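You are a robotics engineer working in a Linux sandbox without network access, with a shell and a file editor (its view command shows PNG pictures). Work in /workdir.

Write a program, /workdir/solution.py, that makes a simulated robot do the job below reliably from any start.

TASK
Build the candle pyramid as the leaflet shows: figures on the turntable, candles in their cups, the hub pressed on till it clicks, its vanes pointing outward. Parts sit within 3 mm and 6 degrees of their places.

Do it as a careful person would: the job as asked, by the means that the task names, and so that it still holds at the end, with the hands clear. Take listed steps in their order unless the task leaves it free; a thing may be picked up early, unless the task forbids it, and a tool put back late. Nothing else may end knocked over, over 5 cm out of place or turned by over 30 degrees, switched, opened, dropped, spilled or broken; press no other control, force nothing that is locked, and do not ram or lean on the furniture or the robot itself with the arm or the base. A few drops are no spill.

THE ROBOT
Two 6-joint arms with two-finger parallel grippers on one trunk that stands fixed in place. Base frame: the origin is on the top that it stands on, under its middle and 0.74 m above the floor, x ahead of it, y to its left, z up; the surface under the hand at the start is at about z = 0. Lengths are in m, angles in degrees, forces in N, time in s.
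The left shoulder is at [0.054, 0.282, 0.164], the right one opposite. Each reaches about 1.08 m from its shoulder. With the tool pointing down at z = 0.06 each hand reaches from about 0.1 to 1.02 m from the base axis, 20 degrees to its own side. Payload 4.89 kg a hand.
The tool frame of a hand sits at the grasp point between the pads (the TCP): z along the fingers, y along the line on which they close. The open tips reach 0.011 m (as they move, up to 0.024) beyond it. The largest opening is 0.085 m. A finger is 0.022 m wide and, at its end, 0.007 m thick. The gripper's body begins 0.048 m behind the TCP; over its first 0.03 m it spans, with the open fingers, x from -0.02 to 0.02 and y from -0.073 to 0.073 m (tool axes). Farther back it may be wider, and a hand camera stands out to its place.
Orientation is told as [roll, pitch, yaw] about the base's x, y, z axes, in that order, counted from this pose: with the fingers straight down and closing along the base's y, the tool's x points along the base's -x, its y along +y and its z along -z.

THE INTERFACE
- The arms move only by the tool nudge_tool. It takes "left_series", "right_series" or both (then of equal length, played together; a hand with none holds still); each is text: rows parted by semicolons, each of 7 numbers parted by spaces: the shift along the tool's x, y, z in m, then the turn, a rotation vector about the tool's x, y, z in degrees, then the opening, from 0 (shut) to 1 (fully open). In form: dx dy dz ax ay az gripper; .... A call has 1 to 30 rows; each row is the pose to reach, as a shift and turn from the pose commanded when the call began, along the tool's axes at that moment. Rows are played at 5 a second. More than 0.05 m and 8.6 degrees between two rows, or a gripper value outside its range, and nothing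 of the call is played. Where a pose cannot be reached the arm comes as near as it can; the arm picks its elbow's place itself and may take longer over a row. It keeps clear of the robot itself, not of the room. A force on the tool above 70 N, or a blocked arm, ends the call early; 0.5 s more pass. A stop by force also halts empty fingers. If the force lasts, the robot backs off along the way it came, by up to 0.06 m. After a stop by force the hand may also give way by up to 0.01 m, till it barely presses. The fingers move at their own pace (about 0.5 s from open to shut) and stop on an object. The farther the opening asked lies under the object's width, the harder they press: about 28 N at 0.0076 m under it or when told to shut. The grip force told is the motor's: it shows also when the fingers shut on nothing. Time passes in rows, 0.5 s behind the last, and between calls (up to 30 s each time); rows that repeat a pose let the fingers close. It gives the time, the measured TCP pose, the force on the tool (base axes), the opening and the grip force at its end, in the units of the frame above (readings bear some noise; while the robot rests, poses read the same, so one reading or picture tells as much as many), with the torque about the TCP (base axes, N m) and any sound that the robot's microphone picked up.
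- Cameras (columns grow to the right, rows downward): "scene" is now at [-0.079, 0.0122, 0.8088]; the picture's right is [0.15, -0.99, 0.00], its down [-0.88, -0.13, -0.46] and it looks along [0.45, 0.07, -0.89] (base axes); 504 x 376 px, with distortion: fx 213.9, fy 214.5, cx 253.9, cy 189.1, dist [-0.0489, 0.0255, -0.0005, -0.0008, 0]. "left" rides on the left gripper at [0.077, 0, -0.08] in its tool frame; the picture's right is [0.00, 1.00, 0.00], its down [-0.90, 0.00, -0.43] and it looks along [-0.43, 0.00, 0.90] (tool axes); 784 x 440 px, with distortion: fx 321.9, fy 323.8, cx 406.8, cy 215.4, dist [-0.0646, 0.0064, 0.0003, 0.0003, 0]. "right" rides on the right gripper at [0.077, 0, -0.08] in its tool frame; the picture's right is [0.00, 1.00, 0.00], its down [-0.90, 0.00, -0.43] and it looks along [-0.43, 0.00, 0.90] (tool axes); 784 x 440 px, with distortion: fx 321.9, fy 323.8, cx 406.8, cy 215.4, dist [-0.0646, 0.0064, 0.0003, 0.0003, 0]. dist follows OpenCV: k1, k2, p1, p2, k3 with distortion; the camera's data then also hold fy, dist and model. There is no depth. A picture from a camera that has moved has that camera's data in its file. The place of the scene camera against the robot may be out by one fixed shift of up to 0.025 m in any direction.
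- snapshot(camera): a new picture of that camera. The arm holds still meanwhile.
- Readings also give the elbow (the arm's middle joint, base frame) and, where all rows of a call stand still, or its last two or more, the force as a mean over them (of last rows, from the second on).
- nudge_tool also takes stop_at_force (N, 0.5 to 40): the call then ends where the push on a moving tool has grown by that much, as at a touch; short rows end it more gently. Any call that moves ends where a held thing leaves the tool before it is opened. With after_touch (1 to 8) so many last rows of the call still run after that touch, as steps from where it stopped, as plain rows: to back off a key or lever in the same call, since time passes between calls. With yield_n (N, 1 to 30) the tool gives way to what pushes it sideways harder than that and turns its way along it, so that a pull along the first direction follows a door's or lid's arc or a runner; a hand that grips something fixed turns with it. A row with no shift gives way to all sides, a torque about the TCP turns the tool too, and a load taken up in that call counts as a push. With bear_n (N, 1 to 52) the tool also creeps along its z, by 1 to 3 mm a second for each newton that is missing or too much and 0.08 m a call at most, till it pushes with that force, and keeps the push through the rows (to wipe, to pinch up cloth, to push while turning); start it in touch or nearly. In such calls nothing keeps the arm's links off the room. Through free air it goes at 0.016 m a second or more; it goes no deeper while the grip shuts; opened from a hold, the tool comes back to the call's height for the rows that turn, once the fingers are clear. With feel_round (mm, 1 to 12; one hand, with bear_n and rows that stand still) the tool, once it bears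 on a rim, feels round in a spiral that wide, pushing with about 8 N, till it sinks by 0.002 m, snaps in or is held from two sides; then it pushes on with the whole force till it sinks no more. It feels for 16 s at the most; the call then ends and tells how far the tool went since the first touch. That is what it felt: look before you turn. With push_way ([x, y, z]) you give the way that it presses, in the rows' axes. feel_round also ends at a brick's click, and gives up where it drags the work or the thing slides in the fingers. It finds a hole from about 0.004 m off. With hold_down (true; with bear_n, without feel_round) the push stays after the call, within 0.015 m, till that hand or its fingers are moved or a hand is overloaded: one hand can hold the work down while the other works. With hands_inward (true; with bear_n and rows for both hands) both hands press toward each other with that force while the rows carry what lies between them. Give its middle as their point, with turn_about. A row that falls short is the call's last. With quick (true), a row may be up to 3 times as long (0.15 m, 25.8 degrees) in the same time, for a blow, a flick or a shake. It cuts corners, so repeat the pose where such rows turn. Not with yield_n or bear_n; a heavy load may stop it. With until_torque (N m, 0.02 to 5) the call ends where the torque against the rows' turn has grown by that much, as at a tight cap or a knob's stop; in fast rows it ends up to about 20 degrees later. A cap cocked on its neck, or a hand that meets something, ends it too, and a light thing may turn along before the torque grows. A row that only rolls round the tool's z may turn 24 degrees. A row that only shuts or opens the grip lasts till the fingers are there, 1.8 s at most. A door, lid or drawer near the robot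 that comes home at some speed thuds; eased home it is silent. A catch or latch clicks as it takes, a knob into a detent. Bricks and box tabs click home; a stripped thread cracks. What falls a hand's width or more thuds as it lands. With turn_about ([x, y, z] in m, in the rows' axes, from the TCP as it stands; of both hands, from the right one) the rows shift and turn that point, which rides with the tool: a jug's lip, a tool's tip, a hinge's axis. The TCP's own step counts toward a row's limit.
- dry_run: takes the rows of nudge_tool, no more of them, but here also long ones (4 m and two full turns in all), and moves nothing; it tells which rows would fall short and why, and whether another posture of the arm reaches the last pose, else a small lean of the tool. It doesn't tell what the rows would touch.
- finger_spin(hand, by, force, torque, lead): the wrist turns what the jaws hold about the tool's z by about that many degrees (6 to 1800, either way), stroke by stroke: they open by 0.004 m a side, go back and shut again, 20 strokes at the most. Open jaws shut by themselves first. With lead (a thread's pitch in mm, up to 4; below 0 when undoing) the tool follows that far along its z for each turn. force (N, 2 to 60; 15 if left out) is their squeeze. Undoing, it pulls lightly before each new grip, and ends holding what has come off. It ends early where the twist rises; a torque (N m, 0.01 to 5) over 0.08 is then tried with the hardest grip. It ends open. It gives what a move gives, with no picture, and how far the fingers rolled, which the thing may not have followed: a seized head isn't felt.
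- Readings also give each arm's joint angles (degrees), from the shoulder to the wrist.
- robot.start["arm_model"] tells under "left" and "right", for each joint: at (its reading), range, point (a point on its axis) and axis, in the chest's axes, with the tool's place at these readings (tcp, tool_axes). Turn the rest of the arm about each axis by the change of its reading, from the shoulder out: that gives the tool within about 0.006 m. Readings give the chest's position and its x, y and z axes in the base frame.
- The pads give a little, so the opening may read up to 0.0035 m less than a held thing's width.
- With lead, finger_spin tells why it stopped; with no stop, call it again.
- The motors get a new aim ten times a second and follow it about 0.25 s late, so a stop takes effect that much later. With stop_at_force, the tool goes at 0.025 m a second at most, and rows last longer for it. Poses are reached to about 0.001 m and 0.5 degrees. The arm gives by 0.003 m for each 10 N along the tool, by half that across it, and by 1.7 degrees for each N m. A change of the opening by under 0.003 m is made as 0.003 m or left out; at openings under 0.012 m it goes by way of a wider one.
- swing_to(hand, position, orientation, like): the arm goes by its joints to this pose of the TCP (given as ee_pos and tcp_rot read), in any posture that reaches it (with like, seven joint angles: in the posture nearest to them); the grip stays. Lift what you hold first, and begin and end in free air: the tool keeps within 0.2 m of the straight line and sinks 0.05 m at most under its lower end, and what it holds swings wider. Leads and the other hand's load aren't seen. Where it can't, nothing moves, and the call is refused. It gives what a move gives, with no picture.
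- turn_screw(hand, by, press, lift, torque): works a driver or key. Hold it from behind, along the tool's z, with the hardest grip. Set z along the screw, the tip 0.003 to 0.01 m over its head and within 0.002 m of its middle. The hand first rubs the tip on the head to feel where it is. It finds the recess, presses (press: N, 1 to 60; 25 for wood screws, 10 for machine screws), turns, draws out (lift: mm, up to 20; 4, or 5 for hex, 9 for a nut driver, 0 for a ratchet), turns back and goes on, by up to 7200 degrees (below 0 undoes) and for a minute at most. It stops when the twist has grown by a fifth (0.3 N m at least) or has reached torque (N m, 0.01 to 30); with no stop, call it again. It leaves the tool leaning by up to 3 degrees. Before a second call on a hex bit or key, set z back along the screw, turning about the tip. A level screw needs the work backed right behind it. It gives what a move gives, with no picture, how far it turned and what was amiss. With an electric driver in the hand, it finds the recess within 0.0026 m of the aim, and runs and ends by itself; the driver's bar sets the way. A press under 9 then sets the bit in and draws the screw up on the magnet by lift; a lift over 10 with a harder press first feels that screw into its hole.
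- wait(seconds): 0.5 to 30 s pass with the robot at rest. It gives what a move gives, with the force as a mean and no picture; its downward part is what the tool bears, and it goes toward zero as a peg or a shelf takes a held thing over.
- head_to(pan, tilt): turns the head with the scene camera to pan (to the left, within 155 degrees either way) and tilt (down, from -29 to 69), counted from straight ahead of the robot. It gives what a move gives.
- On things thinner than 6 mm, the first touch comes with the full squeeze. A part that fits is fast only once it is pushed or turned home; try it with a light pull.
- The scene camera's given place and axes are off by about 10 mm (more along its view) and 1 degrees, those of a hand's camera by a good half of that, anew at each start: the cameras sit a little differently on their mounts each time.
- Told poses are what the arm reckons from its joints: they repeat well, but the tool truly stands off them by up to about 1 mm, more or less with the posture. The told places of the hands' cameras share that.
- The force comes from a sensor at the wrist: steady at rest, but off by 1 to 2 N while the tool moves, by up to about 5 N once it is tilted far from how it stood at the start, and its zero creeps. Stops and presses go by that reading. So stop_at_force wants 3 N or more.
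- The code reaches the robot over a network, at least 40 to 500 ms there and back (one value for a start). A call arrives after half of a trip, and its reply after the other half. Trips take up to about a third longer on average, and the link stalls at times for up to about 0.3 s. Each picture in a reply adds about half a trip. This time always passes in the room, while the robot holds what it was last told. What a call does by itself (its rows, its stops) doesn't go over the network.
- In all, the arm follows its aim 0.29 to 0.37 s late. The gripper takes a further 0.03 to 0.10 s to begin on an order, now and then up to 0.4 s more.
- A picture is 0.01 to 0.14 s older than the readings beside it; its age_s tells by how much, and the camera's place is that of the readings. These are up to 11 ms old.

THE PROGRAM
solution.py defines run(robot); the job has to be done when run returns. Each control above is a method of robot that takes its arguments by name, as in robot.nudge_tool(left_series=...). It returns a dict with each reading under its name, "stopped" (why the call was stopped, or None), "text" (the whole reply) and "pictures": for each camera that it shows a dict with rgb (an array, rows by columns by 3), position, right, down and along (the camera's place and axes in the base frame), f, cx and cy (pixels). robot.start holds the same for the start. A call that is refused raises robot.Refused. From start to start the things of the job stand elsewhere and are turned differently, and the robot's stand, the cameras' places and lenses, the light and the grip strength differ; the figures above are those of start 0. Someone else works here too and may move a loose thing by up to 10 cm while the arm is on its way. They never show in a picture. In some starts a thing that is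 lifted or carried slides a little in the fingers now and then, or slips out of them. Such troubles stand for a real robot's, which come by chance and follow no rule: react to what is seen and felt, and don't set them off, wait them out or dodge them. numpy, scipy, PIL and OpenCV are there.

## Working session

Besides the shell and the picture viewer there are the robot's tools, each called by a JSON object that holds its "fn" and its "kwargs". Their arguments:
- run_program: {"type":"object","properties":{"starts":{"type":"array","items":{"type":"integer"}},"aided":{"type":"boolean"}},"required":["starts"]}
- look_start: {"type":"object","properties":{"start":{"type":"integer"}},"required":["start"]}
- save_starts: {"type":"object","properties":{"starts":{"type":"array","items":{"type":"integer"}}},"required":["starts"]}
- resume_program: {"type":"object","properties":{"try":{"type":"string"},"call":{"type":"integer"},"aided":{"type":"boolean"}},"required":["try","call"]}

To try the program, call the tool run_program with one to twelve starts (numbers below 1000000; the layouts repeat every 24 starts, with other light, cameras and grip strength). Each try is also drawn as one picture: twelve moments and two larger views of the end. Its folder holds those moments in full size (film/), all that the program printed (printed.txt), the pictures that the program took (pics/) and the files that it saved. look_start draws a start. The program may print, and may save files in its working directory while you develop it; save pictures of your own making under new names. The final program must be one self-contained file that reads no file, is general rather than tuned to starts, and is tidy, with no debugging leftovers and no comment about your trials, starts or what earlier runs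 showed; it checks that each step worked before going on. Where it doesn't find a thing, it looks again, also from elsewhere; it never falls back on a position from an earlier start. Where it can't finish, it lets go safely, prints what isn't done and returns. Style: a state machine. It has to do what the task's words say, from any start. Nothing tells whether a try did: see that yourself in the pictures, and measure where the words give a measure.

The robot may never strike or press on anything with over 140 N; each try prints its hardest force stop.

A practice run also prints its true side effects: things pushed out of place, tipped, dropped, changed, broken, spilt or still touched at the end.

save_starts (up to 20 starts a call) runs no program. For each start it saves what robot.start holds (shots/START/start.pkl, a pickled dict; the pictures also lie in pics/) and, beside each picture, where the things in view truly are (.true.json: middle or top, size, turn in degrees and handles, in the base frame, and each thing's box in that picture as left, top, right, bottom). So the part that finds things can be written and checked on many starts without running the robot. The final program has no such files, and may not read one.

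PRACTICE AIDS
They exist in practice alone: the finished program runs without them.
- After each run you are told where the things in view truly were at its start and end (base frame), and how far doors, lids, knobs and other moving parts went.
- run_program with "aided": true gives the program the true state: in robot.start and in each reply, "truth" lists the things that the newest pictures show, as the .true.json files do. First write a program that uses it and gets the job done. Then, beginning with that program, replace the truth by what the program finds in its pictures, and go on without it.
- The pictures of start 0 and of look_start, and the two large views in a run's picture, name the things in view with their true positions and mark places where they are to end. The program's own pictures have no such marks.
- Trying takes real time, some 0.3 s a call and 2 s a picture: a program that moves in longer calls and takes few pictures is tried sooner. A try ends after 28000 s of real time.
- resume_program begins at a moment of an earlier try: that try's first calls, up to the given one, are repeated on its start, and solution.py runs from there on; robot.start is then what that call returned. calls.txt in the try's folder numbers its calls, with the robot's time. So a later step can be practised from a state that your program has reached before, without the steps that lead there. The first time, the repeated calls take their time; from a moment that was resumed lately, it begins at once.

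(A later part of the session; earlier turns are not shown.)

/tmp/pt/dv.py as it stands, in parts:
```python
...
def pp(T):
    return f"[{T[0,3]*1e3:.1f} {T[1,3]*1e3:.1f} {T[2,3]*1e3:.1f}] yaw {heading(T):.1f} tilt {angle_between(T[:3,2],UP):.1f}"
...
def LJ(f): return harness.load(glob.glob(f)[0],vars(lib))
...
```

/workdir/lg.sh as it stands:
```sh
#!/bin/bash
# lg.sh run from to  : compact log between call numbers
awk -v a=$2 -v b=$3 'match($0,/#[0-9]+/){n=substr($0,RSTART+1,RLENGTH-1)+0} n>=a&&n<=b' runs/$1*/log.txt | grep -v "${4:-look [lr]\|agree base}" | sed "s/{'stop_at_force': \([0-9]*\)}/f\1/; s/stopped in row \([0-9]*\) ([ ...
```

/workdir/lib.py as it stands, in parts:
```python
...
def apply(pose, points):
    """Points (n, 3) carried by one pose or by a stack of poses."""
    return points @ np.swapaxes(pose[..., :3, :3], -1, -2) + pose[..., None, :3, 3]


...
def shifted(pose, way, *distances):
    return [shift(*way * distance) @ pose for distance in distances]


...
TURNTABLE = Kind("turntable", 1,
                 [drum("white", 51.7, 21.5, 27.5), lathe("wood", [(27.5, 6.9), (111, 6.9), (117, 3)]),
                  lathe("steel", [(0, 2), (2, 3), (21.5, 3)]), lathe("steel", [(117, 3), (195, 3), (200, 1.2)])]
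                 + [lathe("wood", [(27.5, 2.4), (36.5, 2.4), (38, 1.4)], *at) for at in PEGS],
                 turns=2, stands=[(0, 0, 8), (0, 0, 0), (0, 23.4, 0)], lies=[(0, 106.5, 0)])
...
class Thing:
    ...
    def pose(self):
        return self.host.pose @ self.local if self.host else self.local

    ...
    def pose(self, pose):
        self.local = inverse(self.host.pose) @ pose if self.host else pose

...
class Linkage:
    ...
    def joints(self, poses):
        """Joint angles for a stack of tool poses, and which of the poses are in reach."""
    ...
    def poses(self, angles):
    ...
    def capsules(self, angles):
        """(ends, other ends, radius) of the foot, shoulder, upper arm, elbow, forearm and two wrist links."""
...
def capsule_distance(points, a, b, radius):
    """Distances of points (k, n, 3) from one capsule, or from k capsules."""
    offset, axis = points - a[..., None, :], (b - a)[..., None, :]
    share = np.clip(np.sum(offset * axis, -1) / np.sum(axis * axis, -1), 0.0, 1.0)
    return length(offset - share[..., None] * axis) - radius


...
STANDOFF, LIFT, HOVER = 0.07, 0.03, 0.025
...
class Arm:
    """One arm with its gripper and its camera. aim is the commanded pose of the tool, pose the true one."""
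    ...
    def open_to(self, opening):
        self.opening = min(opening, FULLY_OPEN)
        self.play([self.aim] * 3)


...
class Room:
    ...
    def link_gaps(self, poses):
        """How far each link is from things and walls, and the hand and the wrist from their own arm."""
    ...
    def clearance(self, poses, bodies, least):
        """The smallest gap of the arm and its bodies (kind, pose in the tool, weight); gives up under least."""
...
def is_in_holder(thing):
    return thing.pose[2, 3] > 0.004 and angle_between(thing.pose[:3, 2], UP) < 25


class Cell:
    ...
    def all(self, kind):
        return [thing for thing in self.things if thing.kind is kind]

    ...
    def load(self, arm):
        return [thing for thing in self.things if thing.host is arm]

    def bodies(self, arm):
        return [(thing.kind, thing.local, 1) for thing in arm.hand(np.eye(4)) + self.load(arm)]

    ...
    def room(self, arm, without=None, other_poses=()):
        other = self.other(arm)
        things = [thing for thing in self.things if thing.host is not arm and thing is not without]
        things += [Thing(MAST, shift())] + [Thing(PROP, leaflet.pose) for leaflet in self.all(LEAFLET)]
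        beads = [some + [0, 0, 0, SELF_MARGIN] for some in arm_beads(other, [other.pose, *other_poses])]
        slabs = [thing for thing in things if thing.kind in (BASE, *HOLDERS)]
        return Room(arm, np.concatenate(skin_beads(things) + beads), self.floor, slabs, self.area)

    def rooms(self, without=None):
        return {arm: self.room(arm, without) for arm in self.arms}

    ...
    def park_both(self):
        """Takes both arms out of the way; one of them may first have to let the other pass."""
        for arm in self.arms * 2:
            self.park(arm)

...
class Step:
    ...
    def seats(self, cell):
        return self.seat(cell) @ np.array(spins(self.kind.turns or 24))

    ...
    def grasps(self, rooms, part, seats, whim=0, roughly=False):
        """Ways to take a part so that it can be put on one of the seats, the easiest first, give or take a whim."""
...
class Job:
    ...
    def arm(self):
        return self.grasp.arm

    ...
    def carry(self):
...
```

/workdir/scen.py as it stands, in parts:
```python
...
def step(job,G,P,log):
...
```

View /workdir/v/m.png

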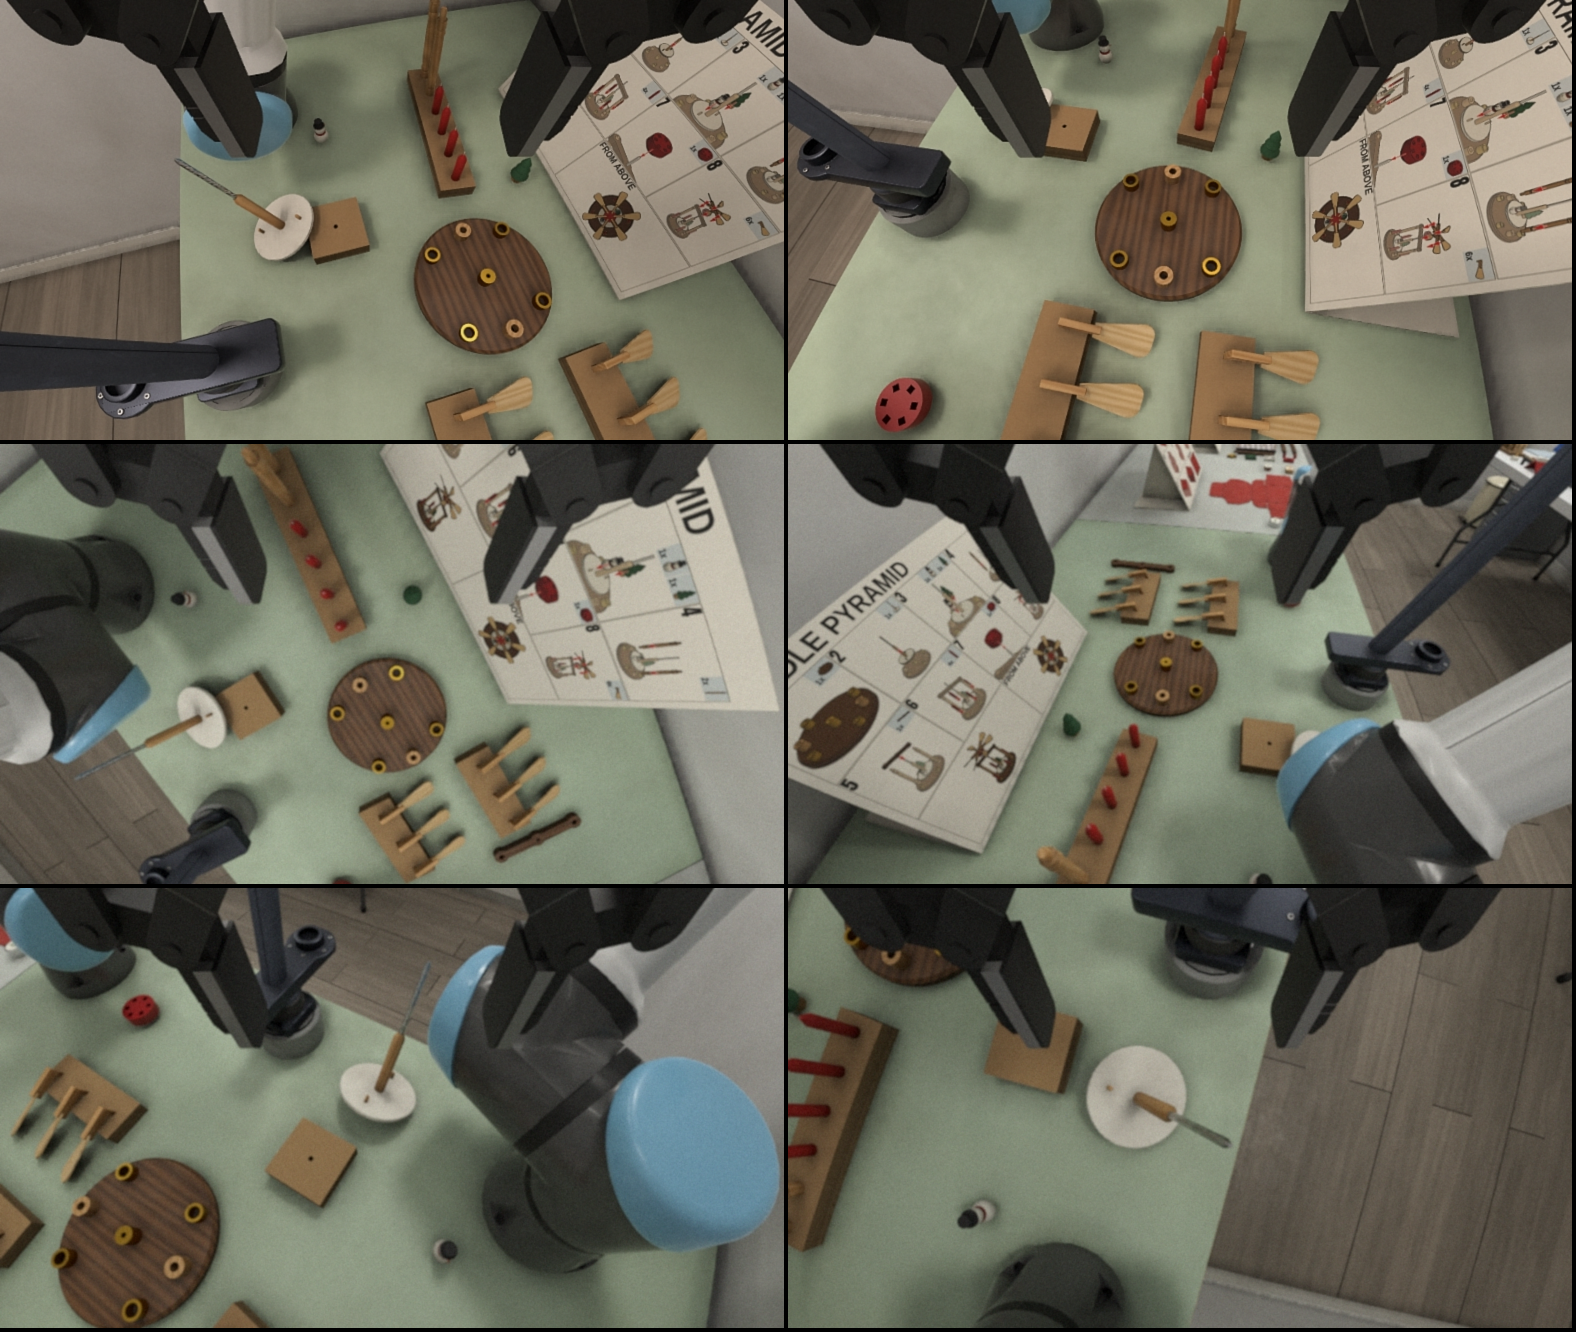

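```bash
cd /workdir; export OMP_NUM_THREADS=1; cat > t2.py <<'EOF'
from dv import *
R='runs/038_start157/'
for f in ('job_0076_RECOVER.pkl','job_0078_INSPECT.pkl'):
    j=LJ(R+f); c=j.cell; a=c.arms[1]; r=c.room(a); print(pp(a.pose), r.corner, r.link_gaps(a.pose[None]).ravel().round(3))
for run in sorted(glob.glob('runs/03[1-8]_*')):
    f=sorted(glob.glob(run+'/job_*_GRIP.pkl'))
    if not f: continue
    try: j=LJ(f[0])
    except Exception as e: continue
    t=j.cell.all(TURNTABLE)
    if t and not is_in_holder(t[0]): print(run,pp(t[0].pose))
EOF
python3 t2.py; grep -H "GRIP: the .* is not where it was\|is not where he was" runs/0[23]*/printed.txt | cut -c1-100; grep -l "leant on\|was blocked" runs/0[23]*/log.txt; cat plan_test.py; cat pt.sh; nproc
```

```text
[99.8 174.7 51.6] yaw 60.0 tilt 180.0 [0.73  0.635] [0.113 0.18  0.174 0.113 0.335 0.011 0.198 0.029 0.184 0.248 0.149 0.338 0.082 0.033 0.058 0.043 0.068 0.038 0.349 0.264 0.254]
[100.2 161.9 92.2] yaw 60.3 tilt 179.5 [0.73  0.635] [ 0.114  0.179  0.176  0.09   0.362 -0.009  0.233  0.009  0.178  0.264  0.147  0.35   0.094  0.075  0.07   0.087  0.08   0.076  0.357  0.263  0.294]
runs/032_start113 [141.4 195.7 0.5] yaw -130.0 tilt 23.4
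runs/032_start114 [263.5 234.5 0.0] yaw 158.7 tilt 0.3
runs/032_start115 [197.3 287.3 -0.2] yaw -12.6 tilt 0.3
runs/032_start116 [84.2 175.9 -0.1] yaw 161.6 tilt 0.1
runs/032_start117 [45.1 162.0 -0.6] yaw 17.9 tilt 0.1
runs/032_start119 [33.0 150.8 -0.5] yaw 162.1 tilt 0.1
runs/033_start113 [141.5 195.8 0.6] yaw -130.0 tilt 23.4
runs/033_start114 [263.5 234.6 0.1] yaw 158.8 tilt 0.3
runs/033_start115 [197.1 287.2 -0.0] yaw -12.6 tilt 0.2
runs/033_start116 [84.3 176.0 0.1] yaw 161.5 tilt 0.2
runs/033_start117 [45.1 162.1 -0.5] yaw 17.8 tilt 0.1
runs/033_start119 [32.9 150.7 -0.6] yaw 162.2 tilt 0.1
runs/034_start113 [141.3 195.8 0.5] yaw -130.0 tilt 23.4
runs/034_start114 [263.3 234.5 0.0] yaw 158.7 tilt 0.2
runs/034_start115 [197.4 287.3 -0.3] yaw -12.7 tilt 0.3
runs/034_start116 [84.2 176.1 0.1] yaw 161.6 tilt 0.2
runs/034_start117 [45.1 162.1 -0.5] yaw 17.8 tilt 0.1
runs/034_start119 [32.9 150.8 -0.6] yaw -18.2 tilt 0.1
runs/035_start125 [238.1 229.7 0.3] yaw -56.0 tilt 0.2
runs/035_start126 [197.7 248.1 0.3] yaw 80.7 tilt 0.1
runs/035_start127 [195.8 298.7 1.2] yaw 104.1 tilt 23.4
runs/035_start137 [142.6 196.1 1.0] yaw -129.5 tilt 23.8
runs/035_start138 [264.9 235.3 0.1] yaw 158.7 tilt 0.2
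runs/035_start139 [198.6 287.9 -0.9] yaw -12.8 tilt 0.1
runs/035_start140 [85.2 175.5 -0.0] yaw 161.5 tilt 0.0
runs/035_start141 [44.6 162.5 -0.5] yaw 18.1 tilt 0.1
runs/035_start143 [31.5 151.3 -0.1] yaw 161.8 tilt 0.2
runs/036_start113 [141.5 195.7 0.6] yaw -130.1 tilt 23.5
runs/036_start114 [263.6 234.4 0.1] yaw 158.7 tilt 0.2
runs/036_start115 [197.3 287.2 -0.2] yaw -12.6 tilt 0.3
runs/036_start116 [84.3 175.9 0.1] yaw 161.6 tilt 0.1
runs/036_start117 [45.1 162.0 -0.5] yaw 17.9 tilt 0.1
runs/036_start119 [33.1 150.8 -0.7] yaw -18.1 tilt 0.0
runs/037_start145 [210.8 252.7 0.0] yaw 56.0 tilt 0.0
runs/037_start146 [92.5 122.8 1.0] yaw -105.4 tilt 23.7
runs/037_start148 [144.7 207.0 0.6] yaw -89.2 tilt 23.6
runs/037_start152 [52.0 162.7 -0.8] yaw 130.0 tilt 0.1
runs/037_start153 [271.6 402.7 -0.3] yaw -66.3 tilt 0.5
runs/037_start154 [117.5 207.4 -1.1] yaw 80.2 tilt 0.3
runs/037_start155 [130.4 -16.8 -0.0] yaw 96.1 tilt 0.0
runs/038_start113 [141.3 195.9 0.4] yaw -130.1 tilt 23.4
runs/038_start114 [263.5 234.6 -0.0] yaw 158.7 tilt 0.2
runs/038_start115 [197.3 287.2 -0.2] yaw -12.5 tilt 0.3
runs/038_start116 [84.3 175.9 -0.0] yaw 161.6 tilt 0.2
runs/038_start157 [41.6 171.6 -0.2] yaw 84.4 tilt 23.8
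runs/038_start158 [204.5 252.5 0.8] yaw -132.2 tilt 23.7
runs/038_start160 [229.6 329.4 0.8] yaw 157.4 tilt 24.0
runs/038_start165 [44.1 161.6 -0.4] yaw 17.7 tilt 0.1
runs/025_start48/printed.txt:GRIP: the fir is not where it was
runs/025_start68/printed.txt:GRIP: the fir is not where it was
runs/028_start72/printed.txt:GRIP: the vane is not where it was
runs/028_start72/printed.txt:GRIP: the vane is not where it was
runs/028_start72/printed.txt:GRIP: the vane is not where it was
runs/028_start72/printed.txt:GRIP: the vane is not where it was
runs/028_start72/printed.txt:GRIP: the vane is not where it was
runs/028_start72/printed.txt:GRIP: the vane is not where it was
runs/028_start72/printed.txt:GRIP: the vane is not where it was
runs/028_start72/printed.txt:GRIP: the vane is not where it was
runs/028_start72/printed.txt:GRIP: the vane is not where it was
runs/028_start72/printed.txt:GRIP: the vane is not where it was
runs/028_start72/printed.txt:GRIP: the vane is not where it was
runs/028_start72/printed.txt:GRIP: the vane is not where it was
runs/028_start73/printed.txt:GRIP: the snowman is not where it was
runs/028_start74/printed.txt:GRIP: the snowman is not where it was
runs/028_start74/printed.txt:GRIP: the vane is not where it was
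runs/028_start74/printed.txt:GRIP: the vane is not where it was
runs/028_start74/printed.txt:GRIP: the vane is not where it was
runs/028_start74/printed.txt:GRIP: the vane is not where it was
runs/028_start74/printed.txt:GRIP: the vane is not where it was
runs/028_start74/printed.txt:GRIP: the vane is not where it was
runs/028_start74/printed.txt:GRIP: the vane is not where it was
runs/028_start74/printed.txt:GRIP: the vane is not where it was
runs/028_start75/printed.txt:GRIP: the vane is not where it was
runs/028_start75/printed.txt:GRIP: the vane is not where it was
runs/028_start75/printed.txt:GRIP: the vane is not where it was
runs/028_start75/printed.txt:GRIP: the vane is not where it was
runs/028_start76/printed.txt:GRIP: the fir is not where it was
runs/028_start76/printed.txt:GRIP: the vane is not where it was
runs/028_start76/printed.txt:GRIP: the vane is not where it was
runs/028_start76/printed.txt:GRIP: the vane is not where it was
runs/028_start76/printed.txt:GRIP: the vane is not where it was
runs/028_start76/printed.txt:GRIP: the vane is not where it was
runs/028_start76/printed.txt:GRIP: the vane is not where it was
runs/028_start76/printed.txt:GRIP: the vane is not where it was
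runs/028_start76/printed.txt:GRIP: the vane is not where it was
runs/028_start76/printed.txt:GRIP: the vane is not where it was
runs/028_start76/printed.txt:GRIP: the vane is not where it was
runs/028_start76/printed.txt:GRIP: the vane is not where it was
runs/028_start76/printed.txt:GRIP: the vane is not where it was
runs/028_start78/printed.txt:GRIP: the fir is not where it was
runs/028_start81/printed.txt:GRIP: the post is not where it was
runs/028_start81/printed.txt:GRIP: the crossbar is not where it was
runs/028_start81/printed.txt:GRIP: the vane is not where it was
runs/028_start81/printed.txt:GRIP: the vane is not where it was
runs/028_start81/printed.txt:GRIP: the vane is not where it was
runs/028_start81/printed.txt:GRIP: the vane is not where it was
runs/028_start81/printed.txt:GRIP: the vane is not where it was
runs/028_start81/printed.txt:GRIP: the vane is not where it was
runs/028_start81/printed.txt:GRIP: the vane is not where it was
runs/028_start81/printed.txt:GRIP: the vane is not where it was
runs/028_start81/printed.txt:GRIP: the vane is not where it was
runs/028_start81/printed.txt:GRIP: the vane is not where it was
runs/028_start81/printed.txt:GRIP: the vane is not where it was
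runs/028_start81/printed.txt:GRIP: the vane is not where it was
runs/028_start82/printed.txt:GRIP: the vane is not where it was
runs/029_start83/printed.txt:GRIP: the crossbar is not where it was
runs/029_start84/printed.txt:GRIP: the hub is not where it was
runs/029_start87/printed.txt:GRIP: the fir is not where it was
runs/029_start87/printed.txt:GRIP: the fir is not where it was
runs/029_start90/printed.txt:GRIP: the snowman is not where it was
runs/029_start93/printed.txt:GRIP: the fir is not where it was
runs/030_start100/printed.txt:GRIP: the hub is not where it was
runs/030_start101/printed.txt:GRIP: the vane is not where it was
runs/030_start101/printed.txt:GRIP: the vane is not where it was
runs/030_start96/printed.txt:GRIP: the vane is not where it was
runs/031_start104/printed.txt:GRIP: the crossbar is not where it was
runs/031_start105/printed.txt:GRIP: the fir is not where it was
runs/031_start107/printed.txt:GRIP: the turntable is not where it was
runs/031_start108/printed.txt:GRIP: the fir is not where it was
runs/031_start110/printed.txt:GRIP: the snowman is not where it was
runs/032_start119/printed.txt:GRIP: the snowman is not where it was
runs/033_start113/printed.txt:GRIP: the vane is not where it was
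runs/033_start113/printed.txt:GRIP: the vane is not where it was
runs/035_start127/printed.txt:GRIP: the crossbar is not where it was
runs/035_start137/printed.txt:GRIP: the fir is not where it was
runs/035_start142/printed.txt:STUDY: the snowman is not where he was
runs/037_start145/printed.txt:STUDY: the snowman is not where he was
runs/037_start145/printed.txt:GRIP: the vane is not where it was
runs/037_start148/printed.txt:GRIP: the fir is not where it was
runs/037_start152/printed.txt:GRIP: the crossbar is not where it was
runs/037_start153/printed.txt:STUDY: the snowman is not where he was
runs/037_start154/printed.txt:GRIP: the vane is not where it was
runs/037_start156/printed.txt:GRIP: the snowman is not where it was
runs/030_start103/log.txt
runs/036_start116/log.txt
runs/038_start157/log.txt
runs/038_start160/log.txt
from dv import *
import harness
K=harness.kinds(vars(lib))
class Fake:
    def __init__(s,st): s.start=pickle.load(open(f'shots/{st%24}/start.pkl','rb'))
rows=[0]
import os; WHY=os.environ.get('WHY')
def play(self,poses,**o):
    self.aim=self.pose=poses[-1]; rows[0]+=len(poses); self.reply=dict(self.reply); self.reply[self.side+'_grip_width']=self.opening or getattr(self,'held',0); return True
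Arm.play=play; Arm.can_play=lambda s,p:True
def test(st,W,area,verbose=True):
    job=Job(Fake(st)); c=job.cell; c.things=[Thing(K[n],p) for n,p in W]; c.area=area; c.floor=0
    for a in c.arms: a.aim=a.pose=tool_pose(np.array([0.48,-0.24,0.58])*a.linkage.mirror)
    out=[]; T=time.time()
    for step in job.steps:
        job.step=step; t=time.time(); rows[0]=0
        try:
            job.approach()
            if job.grasp.stopover is not None:
                out.append(f'{step.kind.name[:4]} STOPOVER c9{job.grasp.cost:.1f}'); job.part.pose=job.grasp.stopover; job.approach()
            t1=time.time()-t; a=job.arm; a.aim=a.pose=job.part.pose@job.grasp.pick; a.held=job.grasp.width; a.open_to(0); job.part.attach(a); a.aim=a.pose=shift(z=LIFT)@a.pose
            job.carry(); w=c.other(a); eye=(w.pose@CAMERA_IN_TOOL)[:3,3]; d=eye-step.seat(c)[:3,3]
            lean=np.degrees(np.arcsin(job.grasp.tool[2,0]))
            out.append(f"{step.kind.name[:4]} {a.side[0]} c{job.grasp.cost:.1f} z{job.grasp.tool[2,3]*1e3:.0f} l{lean:.0f} y{heading(a.pose):.0f} w{length(d)*100:.0f}/{(heading(w.pose)-heading(a.pose))%360:.0f}/{angle_between(d,UP):.0f} {t1:.0f}+{time.time()-t-t1:.0f}s")
            a.aim=a.pose=job.tool_for(step.seat_for(c,job.part)); job.part.attach(c.all(step.host)[0]); a.open_to(a.width+RELEASE_SPARE); a.aim=a.pose=backed_off(a.pose,STANDOFF)[0]
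        except Setback as e:
            out.append(f'{step.kind.name} FAIL {e} {time.time()-t:.0f}s')
            if WHY:
                import why; print(st,step.kind.name,e,[pp(a.pose) for a in c.arms]); job.robot=None
                for a in c.arms: a.robot=None
                open('v/fail.pkl','wb').write(harness.dumps(job,vars(lib))); return
                if job.holding:
                    a=job.arm; room=c.room(a); print('   now',a.side,pp(a.pose),why.why(c,a,room,[a.pose],a.width,c.bodies(a)[3:]),[round(d,2) for d,_ in room.ways_out(a.pose,c.bodies(a))],[why.why(c,a,room,raised(a.pose,h),a.width,c.bodies(a)[3:]) for h in (.05,.1,.18,.26)])
                    tools=[job.tool_for(step.seat(c)@s) for s in spins(step.kind.turns or 24)]
                    for tl in sorted(tools,key=lambda tl:step.placing_cost(room,tl,a.width))[:2]:
                        g=raised(tl,step.depth+HOVER)[0]; print('   goal',pp(g),step.placing_cost(room,tl,a.width),why.why(c,a,room,[g],a.width,c.bodies(a)[3:]),[round(d,2) for d,_ in room.ways_out(g,c.bodies(a))],[why.why(c,a,room,raised(g,h),a.width,c.bodies(a)[3:]) for h in (.05,.1,.18,.26)])
                else:
                    for p in c.loose(step.kind): why.table(c,step,p)
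                return
            loose=sorted([x for x in c.all(step.kind) if not isinstance(x.host,Thing)],key=lambda x:not x.host)
            if not loose: loose=[Thing(step.kind,shift())]; c.things+=loose
            job.part=loose[0]; job.part.attach(c.all(step.host)[0]); job.part.pose=step.seat(c)
            for a in c.arms: a.aim=a.pose=tool_pose(np.array([0.48,-0.24,0.58])*a.linkage.mirror)
        step.part=job.part
    print(st,f'{time.time()-T:.0f}s',' | '.join(o for o in out if verbose or 'FAIL' in o),flush=True)
if __name__=='__main__':
    for st in map(int,sys.argv[1:]):
        test(st,*pickle.load(open(f'v/world{st}.pkl','rb')))
#!/bin/bash
export OMP_NUM_THREADS=1
echo ${@:-$(seq 0 23)} | tr ' ' '\n' | xargs -P 2 -n 1 python plan_test.py > v/o1.txt 2>&1
if [ -n "$WHY" ]; then sed 's/np.float64(\(-\?0\.[0-9][0-9]\?[0-9]\?\)[0-9]*)/\1/g' v/o1.txt | cut -c1-330; else python -c "
for l in open('v/o1.txt'):
    p=l.strip().split(' | '); print(p[0][:40],'|',' | '.join(x for x in p[1:] if 'FAIL' in x or float(x.split()[2][1:])>3.5))"; fi
1
```

```bash
cd /workdir; grep -n -m3 "leant on\|was blocked" runs/038_start160/log.txt runs/036_start116/log.txt runs/030_start103/log.txt | cut -c1-420; ./lg.sh 038_start160 0 80 'agree base' | sed "s/{'hardest.*//" | cut -c1-170; grep -oh "{'[^s].*}" runs/03[5-8]*/log.txt | sed 's/[0-9]\+/N/g' | sort | uniq -c | sort -rn | head -20
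```

```text
runs/038_start160/log.txt:53:    #64 l 30r  t139.8 [0.3678, 0.1363, 0.2445] F [-0.6, 0.1, 0.0] w 0.006  {'the left upper arm leant on something, up to 5 N': ''} (7.6s)
runs/036_start116/log.txt:365:    #394 l 17r {'stop_at_force': 8} t997.7 [0.1157, 0.0971, 0.1277] F [-0.4, 0.3, -0.6] w 0.0081  {'the left forearm leant on something, up to 18 N': ''} (3.2s)
runs/036_start116/log.txt:366:    #396 l 17r  t1002.2 [0.3753, -0.0832, 0.0683] F [-0.5, 0.7, -0.3] w 0.0081  {'the left forearm leant on something, up to 18 N': ''} (4.6s)
runs/030_start103/log.txt:745:    #588 r 18r  t1537.8 [0.5866, -0.4988, 0.0981] F [0.6, 1.7, -0.6] w 0.0744 stopped in row 17 (right hand): the arm was blocked; the commanded pose is now the measured one {'the right wrist leant on something, up to 43 N': '', 'stops so far': 1} (2.3s)
runs/030_start103/log.txt:746:PRINT APPROACH: the right arm was held up: stopped in row 17 (right hand): the arm was blocked; the commanded pose is now the measured one
runs/030_start103/log.txt:764:    #610 r 18r  t1587.6 [0.5837, -0.5005, 0.0986] F [1.0, 1.7, -1.5] w 0.0744 stopped in row 17 (right hand): the arm was blocked (forearm on something outside); the commanded pose is now  {'the right forearm leant on something, up to 38 N': '', 'stops so far': 2} (2.1s)
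SURVEY #0  real 0 cpu 1
#1 r 3r  t1.5 [0.5557, -0.073, 0.3449] F [-0.2, -0.5, -0.4] w 0.0852   
#2 l 5r  t3.3 [0.6787, 0.3667, 0.3457] F [-0.2, -0.4, 0.0] w 0.0852   
#4 l 30r  t10.4 [0.6719, 0.3279, 0.5132] F [0.3, -0.4, 0.2] w 0.0852   
#5 l 7r  t12.6 [0.6781, 0.3667, 0.5201] F [-0.1, -0.3, 0.4] w 0.0852   
#7 r 8r  t15.3 [0.3712, -0.1009, 0.3958] F [0.3, 0.2, 0.7] w 0.0852   
#8 look r [370.9 -99.8 395.9] yaw -179.9 tilt 158.0 off aim [ 0.   0.2 -0.2]
#10 r 10r  t18.7 [0.3705, -0.3605, 0.397] F [-0.2, 0.7, 1.1] w 0.0852   
#11 look r [370.1 -359.5 396.9] yaw 179.8 tilt 157.9 off aim [-0.8  0.5  0.9]
#13 r 15r  t23.1 [0.1843, 0.015, 0.3701] F [-0.3, -0.3, -0.3] w 0.0852   
#14 look r [183.8 16.0 370.2] yaw -105.0 tilt 179.9 off aim [-0.4 -0.5 -1.1]
#16 r 10r  t26.5 [0.4104, -0.0533, 0.3164] F [-0.3, -0.4, 0.1] w 0.0852   
#17 look r [409.9 -52.2 316.6] yaw -80.1 tilt 179.8 off aim [-0.1  0.1  0.5]
#19 r 13r  t30.5 [0.4808, 0.0339, 0.3581] F [-0.4, -0.6, -0.4] w 0.0852   
#20 look r [480.4 34.9 358.1] yaw -9.7 tilt 175.4 off aim [-0.2  0.5  0.4]
#22 r 16r  t35.1 [0.3758, -0.0444, 0.2975] F [0.2, -0.7, -0.3] w 0.0852   
#23 look r [375.3 -43.2 297.5] yaw -99.8 tilt 179.7 off aim [-0.1  0.6 -0.5]
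#25 r 17r  t39.9 [0.3941, 0.0486, 0.3693] F [-0.4, -0.4, 0.2] w 0.0852   
#26 look r [393.8 49.7 369.2] yaw 159.6 tilt 159.8 off aim [ 0.6  0.1 -0.2]
#28 r 7r  t45.9 [0.3947, 0.0488, 0.5191] F [-0.7, -0.1, 0.2] w 0.0852   
#30 r 14r  t49.6 [0.4502, -0.3505, 0.5805] F [0.2, -0.2, 0.0] w 0.0852   
#32 l 14r  t53.5 [0.3711, 0.1, 0.3961] F [0.1, -0.5, 0.7] w 0.0852   
#33 look l [370.3 100.4 395.8] yaw -179.8 tilt 158.0 off aim [-0.6  0.4 -0.3]
#35 l 10r  t56.9 [0.3716, 0.3561, 0.3961] F [0.1, 0.1, -0.5] w 0.0852   
#36 look l [371.1 356.4 395.9] yaw 159.7 tilt 158.0 off aim [ 0.8  0.1 -0.2]
#38 l 16r  t61.5 [0.2789, -0.025, 0.371] F [0.0, -0.1, 0.4] w 0.0852   
#39 look l [278.6 -24.3 370.7] yaw 65.0 tilt 179.8 off aim [ 0.1  0.4 -0.6]
#41 l 9r  t64.7 [0.407, 0.151, 0.3158] F [-0.4, -0.4, 0.1] w 0.0852   
#42 look l [406.9 151.7 315.4] yaw 79.8 tilt 179.8 off aim [ 0.1 -0.1 -0.7]
#44 l 13r  t68.7 [0.479, 0.0643, 0.3576] F [-0.1, 0.5, 0.0] w 0.0852   
#45 look l [478.5 64.8 357.4] yaw 10.1 tilt 175.3 off aim [ 1.  -0.3 -0.3]
#47 l 16r  t73.4 [0.3522, 0.2627, 0.325] F [0.0, -0.6, 1.2] w 0.0852   
#48 look l [351.9 262.9 324.6] yaw 100.0 tilt 165.1 off aim [ 0.7  0.1 -0. ]
#50 l 18r  t78.3 [0.3898, 0.0497, 0.3697] F [-0.1, -0.1, 0.3] w 0.0852   
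#51 look l [389.4 50.0 369.4] yaw -160.2 tilt 160.0 off aim [-0.7  0.1 -0. ]
CHOOSE #51  real 149 cpu 27
STUDY #51 turntable real 149 cpu 27
APPROACH #51 turntable real 149 cpu 27
#53 l 13r  t102.0 [0.4495, 0.3496, 0.5806] F [0.3, -0.7, 0.0] w 0.0852   
#54 l 5r  t116.8 [0.4496, 0.3496, 0.5805] F [0.0, -0.8, 0.3] w 0.0284   
#56 l 18r  t121.5 [0.2459, 0.3726, 0.2357] F [0.3, -0.6, -0.9] w 0.0284   
GRIP #56 turntable real 201 cpu 40
GRASP left cost 2.2 w 0.006 pick [229.6 394.7 170.9] yaw -73.9 tilt 156.9 stopover False
#57 look l [245.1 372.7 235.9] yaw -73.5 tilt 157.0 off aim [-0.6  0.2  0.6]
agree turntable 0.75 [229.0 328.6 0.6] yaw 157.0 tilt 24.0
#58 l 17r f8 t126.1 [0.229, 0.3937, 0.1711] F [0.3, -0.6, -0.7] w 0.0284   
#59 look l [228.5 394.3 171.1] yaw -74.6 tilt 157.0 off aim [-0.3  0.2  0.4]
agree turntable 0.87 [229.2 328.9 0.5] yaw 157.0 tilt 24.1
#60 l 3r f8 t127.8 [0.2303, 0.3942, 0.1712] F [0.3, -1.2, -0.2] w 0.0284   
#61 l 5r  t129.8 [0.2302, 0.3942, 0.1713] F [0.3, -1.1, -0.1] w 0.0056   
#62 l 9r f8 t132.5 [0.2299, 0.3946, 0.2004] F [0.1, -0.4, -1.8] w 0.0056   
CARRY #62 turntable real 213 cpu 40
#64 l 30r  t139.8 [0.3678, 0.1363, 0.2445] F [-0.6, 0.1, 0.0] w 0.006  {'the left upper arm leant on something, up to 5 N': ''} 
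#65 l 10r  t142.6 [0.3967, 0.0569, 0.241] F [-1.3, -0.2, 0.2] w 0.006   
#67 r 22r  t148.7 [0.4536, -0.016, 0.1151] F [-0.9, -0.1, 0.4] w 0.0852   
LINE_UP #67 turntable real 231 cpu 41
#68 look r [452.9 -15.2 115.3] yaw -44.8 tilt 140.1 off aim [ 0.2 -1.2 -0.1]
#69 look l [396.3 56.8 240.8] yaw 49.4 tilt 135.1 off aim [ 0.6 -0.2 -0.2]
agree turntable 0.20 [391.7 50.2 59.3] yaw -89.4 tilt 2.1
agree turntable 0.65 [358.9 14.1 64.9] yaw -84.8 tilt 15.1
agree turntable 0.66 [359.0 14.2 64.8] yaw -85.1 tilt 15.0
agree turntable 0.66 [359.0 14.2 64.8] yaw -85.1 tilt 15.0
off seat [-29.87 -34.8   48.82] [-11.4   9.8  -0. ] change [-37.5  -0.   28.9] [  0.1 -15.1   0.4]
#70 l 12r f4 t153.2 [0.3953, 0.0553, 0.2214] F [-0.8, -0.7, 1.0] w 0.006   
#71 look r [452.9 -15.3 115.3] yaw -44.9 tilt 140.1 off aim [ 0.2 -0.3 -0.1]
#72 look l [394.9 55.5 221.4] yaw 49.0 tilt 150.0 off aim [-0.1 -0.2 -0.3]
agree turntable 0.79 [388.3 48.7 36.6] yaw -82.3 tilt 0.5
agree turntable 0.89 [388.2 48.6 36.6] yaw -69.6 tilt 0.5
agree turntable 0.89 [388.2 48.6 36.6] yaw -69.6 tilt 0.5
agree turntable 0.89 [388.2 48.6 36.6] yaw -69.6 tilt 0.5
off seat [-0.92 -0.19 20.54] [-0.4  0.3 16.5] change [ 0.1 -0.2  0.1] [ -8.4  -0.4 -14.6]
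#73 l 7r f4 t156.6 [0.3965, 0.0525, 0.2218] F [-1.2, -0.3, 0.1] w 0.006   
#74 look r [452.9 -15.3 115.3] yaw -44.9 tilt 140.1 off aim [ 0.2 -0.2 -0.1]
#75 look l [395.9 52.4 221.6] yaw 32.9 tilt 150.4 off aim [-0.5 -0.  -0.3]
agree turntable 0.88 [388.4 49.2 36.8] yaw -85.8 tilt 0.2
agree turntable 0.88 [388.4 49.2 36.8] yaw -85.8 tilt 0.2
off seat [-0.84  0.48 20.74] [0.1 0.1 0.3] change [ 0.1  0.2 -0.1] [-0.1  0.1 -0. ]
#76 l 4r f4 t159.5 [0.3965, 0.0525, 0.2216] F [-0.5, -0.9, 0.0] w 0.006   
#77 look r [452.9 -15.2 115.3] yaw -44.9 tilt 140.1 off aim [ 0.2 -0.2 -0.1]
#78 look l [395.9 52.8 221.5] yaw 32.1 tilt 150.4 off aim [-0.6  0.5 -0.3]
agree turntable 0.89 [389.4 48.1 36.6] yaw -86.3 tilt 0.3
agree turntable 0.89 [389.4 48.1 36.6] yaw -86.3 tilt 0.3
off seat [ 0.1  -0.71 20.61] [-0.3 -0.2 -0.2] change [-0.1  0.2  0.1] [-0. -0. -0.]
ENTER #78 turntable real 257 cpu 45
#79 l 10r f4 t163.2 [0.3969, 0.0516, 0.2187] F [-1.4, -0.7, 1.9] w 0.006 FSTOP 9 
BACK_OUT #79 turntable real 259 cpu 45
#80 l 3r f8 t164.6 [0.3963, 0.0522, 0.2217] F [0.1, -1.2, -0.2] w 0.006   
LINE_UP #80 turntable real 261 cpu 45
    324 {'hardest press of base, trunk or arm so far': 'N N', 'stops so far': N}
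     51 {'heard': 'thud'}
     24 {'heard': 'snap'}
      2 {'the left forearm leant on something, up to N N': ''}
      2 {'right hand out of reach, approached as far as the arm can': 'row N (row N: the arm would meet the other arm; short by N.N m and N.N degrees)'}
      2 {'heard': 'thud, thud'}
      1 {'the left upper arm leant on something, up to N N': ''}
      1 {'the left forearm leant on something, up to N N': '', 'hardest press of base, trunk or arm so far': 'N N', 'stops so far': N}
      1 {'left hand out of reach, approached as far as the arm can': 'row N (row N: the arm would meet the other arm; short by N.N m and N.N degrees)'}
      1 {'heard': 'snap', 'hardest press of base, trunk or arm so far': 'N N', 'stops so far': N}
```

```bash
cd /workdir; export OMP_NUM_THREADS=1; cat > t2.py <<'EOF'
from dv import *
import plan_test
def replay(f):
    j=LJ(f); c=j.cell; a=j.arm; got=[]
    play=Arm.play
    class Done(Exception): pass
    def p(s,poses,**o):
        if s is a: got.extend(poses); raise Done
        return play(s,poses)
    Arm.play=p
    try: j.carry()
    except Done: pass
    except Setback as e: print(f,e); return
    finally: Arm.play=play
    P=np.array(got); L=a.linkage.capsules(a.linkage.joints(P)[0]); pts=apply(P@j.part.local,j.part.kind.skin)
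    g=np.array([capsule_distance(pts,*l).min(1) for l in L[:5]])
    return j.part.kind.name,len(P),g[:,0].round(3),g.min(1).round(3)
if __name__=='__main__':
  print(replay('runs/038_start160/job_0062_CARRY.pkl'))
  for run in sorted(glob.glob('runs/03[578]_*')):
    for f in sorted(glob.glob(run+'/job_*_CARRY.pkl'))[:1]:
        r=replay(f)
        if r and r[3].min()<0.02: print(f[5:],*r)
EOF
python3 t2.py; grep -h "would meet the other" runs/03[5-8]*/log.txt | cut -c1-100;  grep -l "would meet the other" runs/03[5-8]*/log.txt
```

```text
('turntable', 38, array([0.075, 0.073, 0.084, 0.447, 0.195]), array([0.075, 0.008, 0.019, 0.37 , 0.195]))
038_start160/job_0062_CARRY.pkl turntable 38 [0.075 0.073 0.084 0.447 0.195] [0.075 0.008 0.019 0.37  0.195]
    #326 dry left hand would fall short: row 16, 17, 18, 19, 20, 21, 22, 23 (row 16: the arm would m
    #747 dry left hand would fall short: row 1 (row 1: the arm would meet the other arm; short by 0.
    #748 dry left hand would fall short: row 1, 2, 3, 4, 5 (row 1: the arm would meet the other arm;
    #749 dry left hand would fall short: row 1, 2, 3 (row 1: the arm would meet the other arm; short
    #750 dry left hand would fall short: row 1, 2, 3, 4, 5 (row 1: the arm would meet the other arm;
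    #751 dry left hand would fall short: row 1, 2, 3, 4, 5 (row 1: the arm would meet the other arm;
    #752 dry left hand would fall short: row 1, 2, 3, 4, 5 (row 1: the arm would meet the other arm;
    #826 l 17r {'stop_at_force': 8} t1917.1 [0.1497, -0.3162, 0.0838] F [-1.2, 1.7, 0.0] w 0.008  {'
    #214 r 30r  t521.9 [0.2211, -0.0137, 0.2909] F [0.6, 2.3, -1.6] w 0.0851  {'right hand out of re
    #215 r 16r {'stop_at_force': 8} t523.1 [0.2206, -0.0132, 0.2908] F [0.6, 2.4, -1.6] w 0.0851  {'
    #124 dry left hand would fall short: row 5, 6, 7, 8, 9, 10, 11, 12 (row 5: the arm would meet th
    #125 dry left hand would fall short: row 7, 8, 9, 10, 11, 12, 13, 14, 15, 16, 17, 18, 19, 20 (ro
    #126 dry left hand would fall short: row 5, 6, 7, 8, 9, 10, 11, 12, 13, 14, 15, 16, 17, 18, 19 (
    #159 dry right hand would fall short: row 19 (row 19: the arm would meet the other arm; short by
    #160 dry right hand would fall short: row 24 (row 24: the arm would meet the other arm; short by
    #161 dry right hand would fall short: row 20 (row 20: the arm would meet the other arm; short by
runs/035_start138/log.txt
runs/037_start148/log.txt
runs/037_start156/log.txt
runs/038_start159/log.txt
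runs/038_start160/log.txt
```

```bash
cd /workdir; export OMP_NUM_THREADS=1; cat > t.py <<'EOF'
from dv import *
for st in range(24):
    W,area=pickle.load(open(f'v/world{st}.pkl','rb'))
    print(st,[(n[:4],pp(p)) for n,p in W if n in('turntable','block')],area[1].round(2))
EOF
python3 t.py; ls -d runs/*_start{13,37,61,85,109,133}; for r in 029_start85 031_start109; do grep -m8 "^[A-Z]" runs/$r/log.txt; done
```

```text
0 [('turn', '[260.9 226.0 7.3] yaw -89.7 tilt 0.1'), ('bloc', '[260.9 226.0 0.0] yaw 0.0 tilt 0.0')] [0.73 0.63]
1 [('turn', '[210.2 252.3 -0.4] yaw 56.2 tilt 0.4'), ('bloc', '[260.7 124.9 -0.3] yaw 0.1 tilt 0.5')] [0.73 0.53]
2 [('turn', '[92.0 122.9 1.0] yaw -105.6 tilt 23.7'), ('bloc', '[145.2 123.8 0.4] yaw 83.1 tilt 0.1')] [0.73 0.63]
3 [('turn', '[169.6 122.6 7.8] yaw 85.8 tilt 0.1'), ('bloc', '[169.6 122.6 0.0] yaw 0.0 tilt 0.0')] [0.73 0.53]
4 [('turn', '[144.4 206.6 0.7] yaw -89.1 tilt 23.9'), ('bloc', '[200.1 170.2 0.6] yaw 84.9 tilt 0.1')] [0.68 0.53]
5 [('turn', '[238.5 229.0 -0.2] yaw -56.1 tilt 0.3'), ('bloc', '[259.8 124.8 0.3] yaw 0.1 tilt 0.4')] [0.73 0.53]
6 [('turn', '[197.8 248.0 0.3] yaw 81.0 tilt 0.6'), ('bloc', '[260.4 126.0 0.2] yaw 0.1 tilt 0.3')] [0.73 0.53]
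7 [('turn', '[197.1 297.5 1.2] yaw 103.9 tilt 23.5'), ('bloc', '[242.9 262.6 -0.3] yaw -0.2 tilt 0.2')] [0.73 0.63]
8 [('turn', '[51.2 163.1 -0.3] yaw 130.0 tilt 0.2'), ('bloc', '[260.3 225.1 0.0] yaw -0.0 tilt 0.5')] [0.73 0.63]
9 [('turn', '[270.5 403.1 0.0] yaw -66.4 tilt 0.7'), ('bloc', '[259.4 125.2 0.5] yaw -0.1 tilt 0.3')] [0.73 0.53]
10 [('turn', '[118.3 209.2 -0.8] yaw -99.7 tilt 0.4'), ('bloc', '[211.5 125.4 -0.0] yaw -0.1 tilt 0.1')] [0.68 0.53]
11 [('turn', '[131.2 -15.8 -0.9] yaw 96.1 tilt 0.1'), ('bloc', '[260.2 225.4 -0.4] yaw 0.0 tilt 0.4')] [0.73 0.63]
12 [('turn', '[220.8 141.3 7.1] yaw -123.3 tilt 0.1'), ('bloc', '[220.8 141.3 0.0] yaw 0.0 tilt 0.0')] [0.73 0.53]
13 [('turn', '[88.8 169.0 1.3] yaw 82.7 tilt 23.7'), ('bloc', '[154.0 149.8 0.6] yaw 0.1 tilt 0.1')] [0.73 0.63]
14 [('turn', '[203.5 251.9 0.6] yaw -132.1 tilt 23.5'), ('bloc', '[258.5 259.7 0.2] yaw 7.1 tilt 0.1')] [0.73 0.63]
15 [('turn', '[274.6 175.9 6.9] yaw 75.3 tilt 0.1'), ('bloc', '[274.6 175.9 0.0] yaw 0.0 tilt 0.0')] [0.73 0.53]
16 [('turn', '[229.6 329.1 1.2] yaw 157.1 tilt 24.0'), ('bloc', '[262.0 265.3 0.3] yaw 8.6 tilt 0.3')] [0.73 0.63]
17 [('turn', '[142.6 195.5 0.3] yaw -129.9 tilt 23.6'), ('bloc', '[218.9 150.7 -0.2] yaw 83.8 tilt 0.1')] [0.73 0.58]
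18 [('turn', '[264.6 234.5 0.1] yaw -21.1 tilt 0.2'), ('bloc', '[260.6 124.9 0.3] yaw 0.1 tilt 0.1')] [0.73 0.53]
19 [('turn', '[197.1 286.7 -0.4] yaw -12.6 tilt 0.4'), ('bloc', '[259.6 174.2 -0.0] yaw -0.1 tilt 0.3')] [0.73 0.58]
20 [('turn', '[84.7 175.4 -0.2] yaw -18.6 tilt 0.1'), ('bloc', '[259.7 124.8 0.7] yaw 0.1 tilt 0.2')] [0.73 0.53]
21 [('turn', '[45.1 162.0 -0.7] yaw 17.9 tilt 0.1'), ('bloc', '[210.9 174.9 -0.0] yaw 0.0 tilt 0.1')] [0.68 0.58]
22 [('turn', '[140.9 52.2 7.2] yaw 109.8 tilt 0.0'), ('bloc', '[140.9 52.2 0.0] yaw 0.0 tilt 0.0')] [0.73 0.58]
23 [('turn', '[32.8 152.2 0.2] yaw -18.6 tilt 0.1'), ('bloc', '[210.1 276.0 0.7] yaw 0.0 tilt 0.2')] [0.68 0.68]
runs/010_start13
runs/011_start13
runs/012_start13
runs/013_start13
runs/014_start13
runs/015_start13
runs/016_start13
runs/017_start13
runs/018_start13
runs/019_start13
runs/021_start37
runs/029_start85
runs/031_start109
SURVEY #0  real 0 cpu 0
CHOOSE #61  real 168 cpu 32
APPROACH #61 turntable real 168 cpu 32
GRIP #65 turntable real 255 cpu 70
CARRY #71 turntable real 268 cpu 71
LINE_UP #76 turntable real 284 cpu 72
ENTER #81 turntable real 295 cpu 73
INSERT #82 turntable real 299 cpu 73ls: cannot access 'runs/*_start61': No such file or directory
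ls: cannot access 'runs/*_start133': No such file or directory
grep: runs/031_start109/log.txt: No such file or directory
```

```bash
cd /workdir; export OMP_NUM_THREADS=1; cat > t.py <<'EOF'
from dv import *
import plan_test
j=LJ('runs/038_start157/job_0045_APPROACH.pkl'); c=j.cell; a=c.arms[1]
j0=LJ('runs/038_start157/job_0000_SURVEY.pkl'); a0=j0.cell.arms[1]; print('start pan',np.degrees(a0.linkage.joints(a0.pose[None])[0]))
c.park_both(); print('park pan',np.degrees(a.linkage.joints(a.pose[None])[0]))
t=c.all(TURNTABLE)[0]; r=c.room(a)
q=np.tile(a.linkage.joints(a.pose[None])[0],(25,1)); q[:,0]=np.radians(np.arange(-60,185,10))
L=a.linkage.capsules(q)
print(np.c_[np.degrees(q[:,0]),r.link_gaps(a.linkage.poses(q))[0]*1e3,capsule_distance(apply(t.pose,t.kind.skin),*L[1]).min(1)*1e3].round(0).T)
print(r.allowance.ravel())
for g in itertools.islice(j.step.grasps(c.rooms(t),t,j.step.seats(c)),10):
    p=t.pose@g.pick; goal=shifted(p,g.way,STANDOFF); g.arm.open_to(g.opening)
    print(g.arm.side,round(g.cost,1),pp(p),np.degrees(g.arm.linkage.joints(np.array(goal))[0]).round(),round(c.room(g.arm).clearance(goal,c.bodies(g.arm),0),4))
j=LJ('runs/029_start85/job_0065_GRIP.pkl'); a=j.arm; print(a.side,pp(a.pose),np.degrees(a.linkage.joints(a.pose[None])[0]))
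EOF
python3 t.py
```

```text
start pan [[-5.5641  2.5051 86.8414 89.2141 90.1039 -5.5798]]
park pan [[-9.5793 -5.5335 58.7203 53.1868 90.     -9.5793]]
[[-60. -50. -40. -30. -20. -10.   0.  10.  20.  30.  40.  50.  60.  70.  80.  90. 100. 110. 120. 130. 140. 150. 160. 170. 180.]
 [ 50.  49.  50.  56.  54.  32.  14.   5.  11.  27.  50.  76. 104. 122. 126. 129. 131. 133. 134. 134. 134. 133. 131. 128. 125.]
 [145. 125. 107.  84.  60.  37.  20.  13.  18.  35.  58.  85. 112. 136. 154. 166. 172. 179. 185. 191. 196. 200. 203. 206. 208.]]
[0. 0. 0. 0. 0. 0. 0. 0. 0. 0. 0. 0. 0. 0. 0. 0. 0. 0. 0. 0. 0.]
left 2.1 [57.5 177.7 99.9] yaw -20.0 tilt 151.2 [[  43.  -20.  132.   84.   82. -160.]] 0.03
left 2.3 [54.7 176.0 100.4] yaw -31.7 tilt 156.2 [[  56.  -18.  129.   87.   89. -157.]] 0.03
left 2.4 [29.0 185.8 169.3] yaw -19.6 tilt 143.7 [[  43.  -21.  123.   67.   79. -161.]] 0.03
left 2.4 [30.3 185.4 168.1] yaw -19.1 tilt 136.2 [[  41.  -15.  122.   64.   78. -164.]] 0.03
left 2.4 [58.9 177.2 98.9] yaw -19.6 tilt 143.7 [[  40.  -14.  129.   80.   80. -163.]] 0.03
left 2.6 [27.5 183.0 169.0] yaw -28.9 tilt 141.8 [[  55.  -13.  118.   67.   84. -160.]] 0.03
left 2.6 [56.1 175.1 99.6] yaw -30.4 tilt 149.0 [[  54.  -12.  126.   83.   87. -160.]] 0.03
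left 2.7 [24.2 181.7 169.4] yaw -40.7 tilt 144.9 [[  67.  -10.  115.   70.   91. -158.]] 0.03
left 2.7 [52.9 174.1 99.9] yaw -43.0 tilt 151.6 [[  66.  -11.  125.   86.   95. -159.]] 0.03
left 2.8 [26.1 183.8 170.0] yaw -30.4 tilt 149.0 [[  57.  -18.  120.   71.   86. -157.]] 0.03
left [89.9 162.6 160.4] yaw -19.9 tilt 151.2 [[  42.6172  -20.0258  131.6517   83.9609   81.6127 -159.9602]]
```

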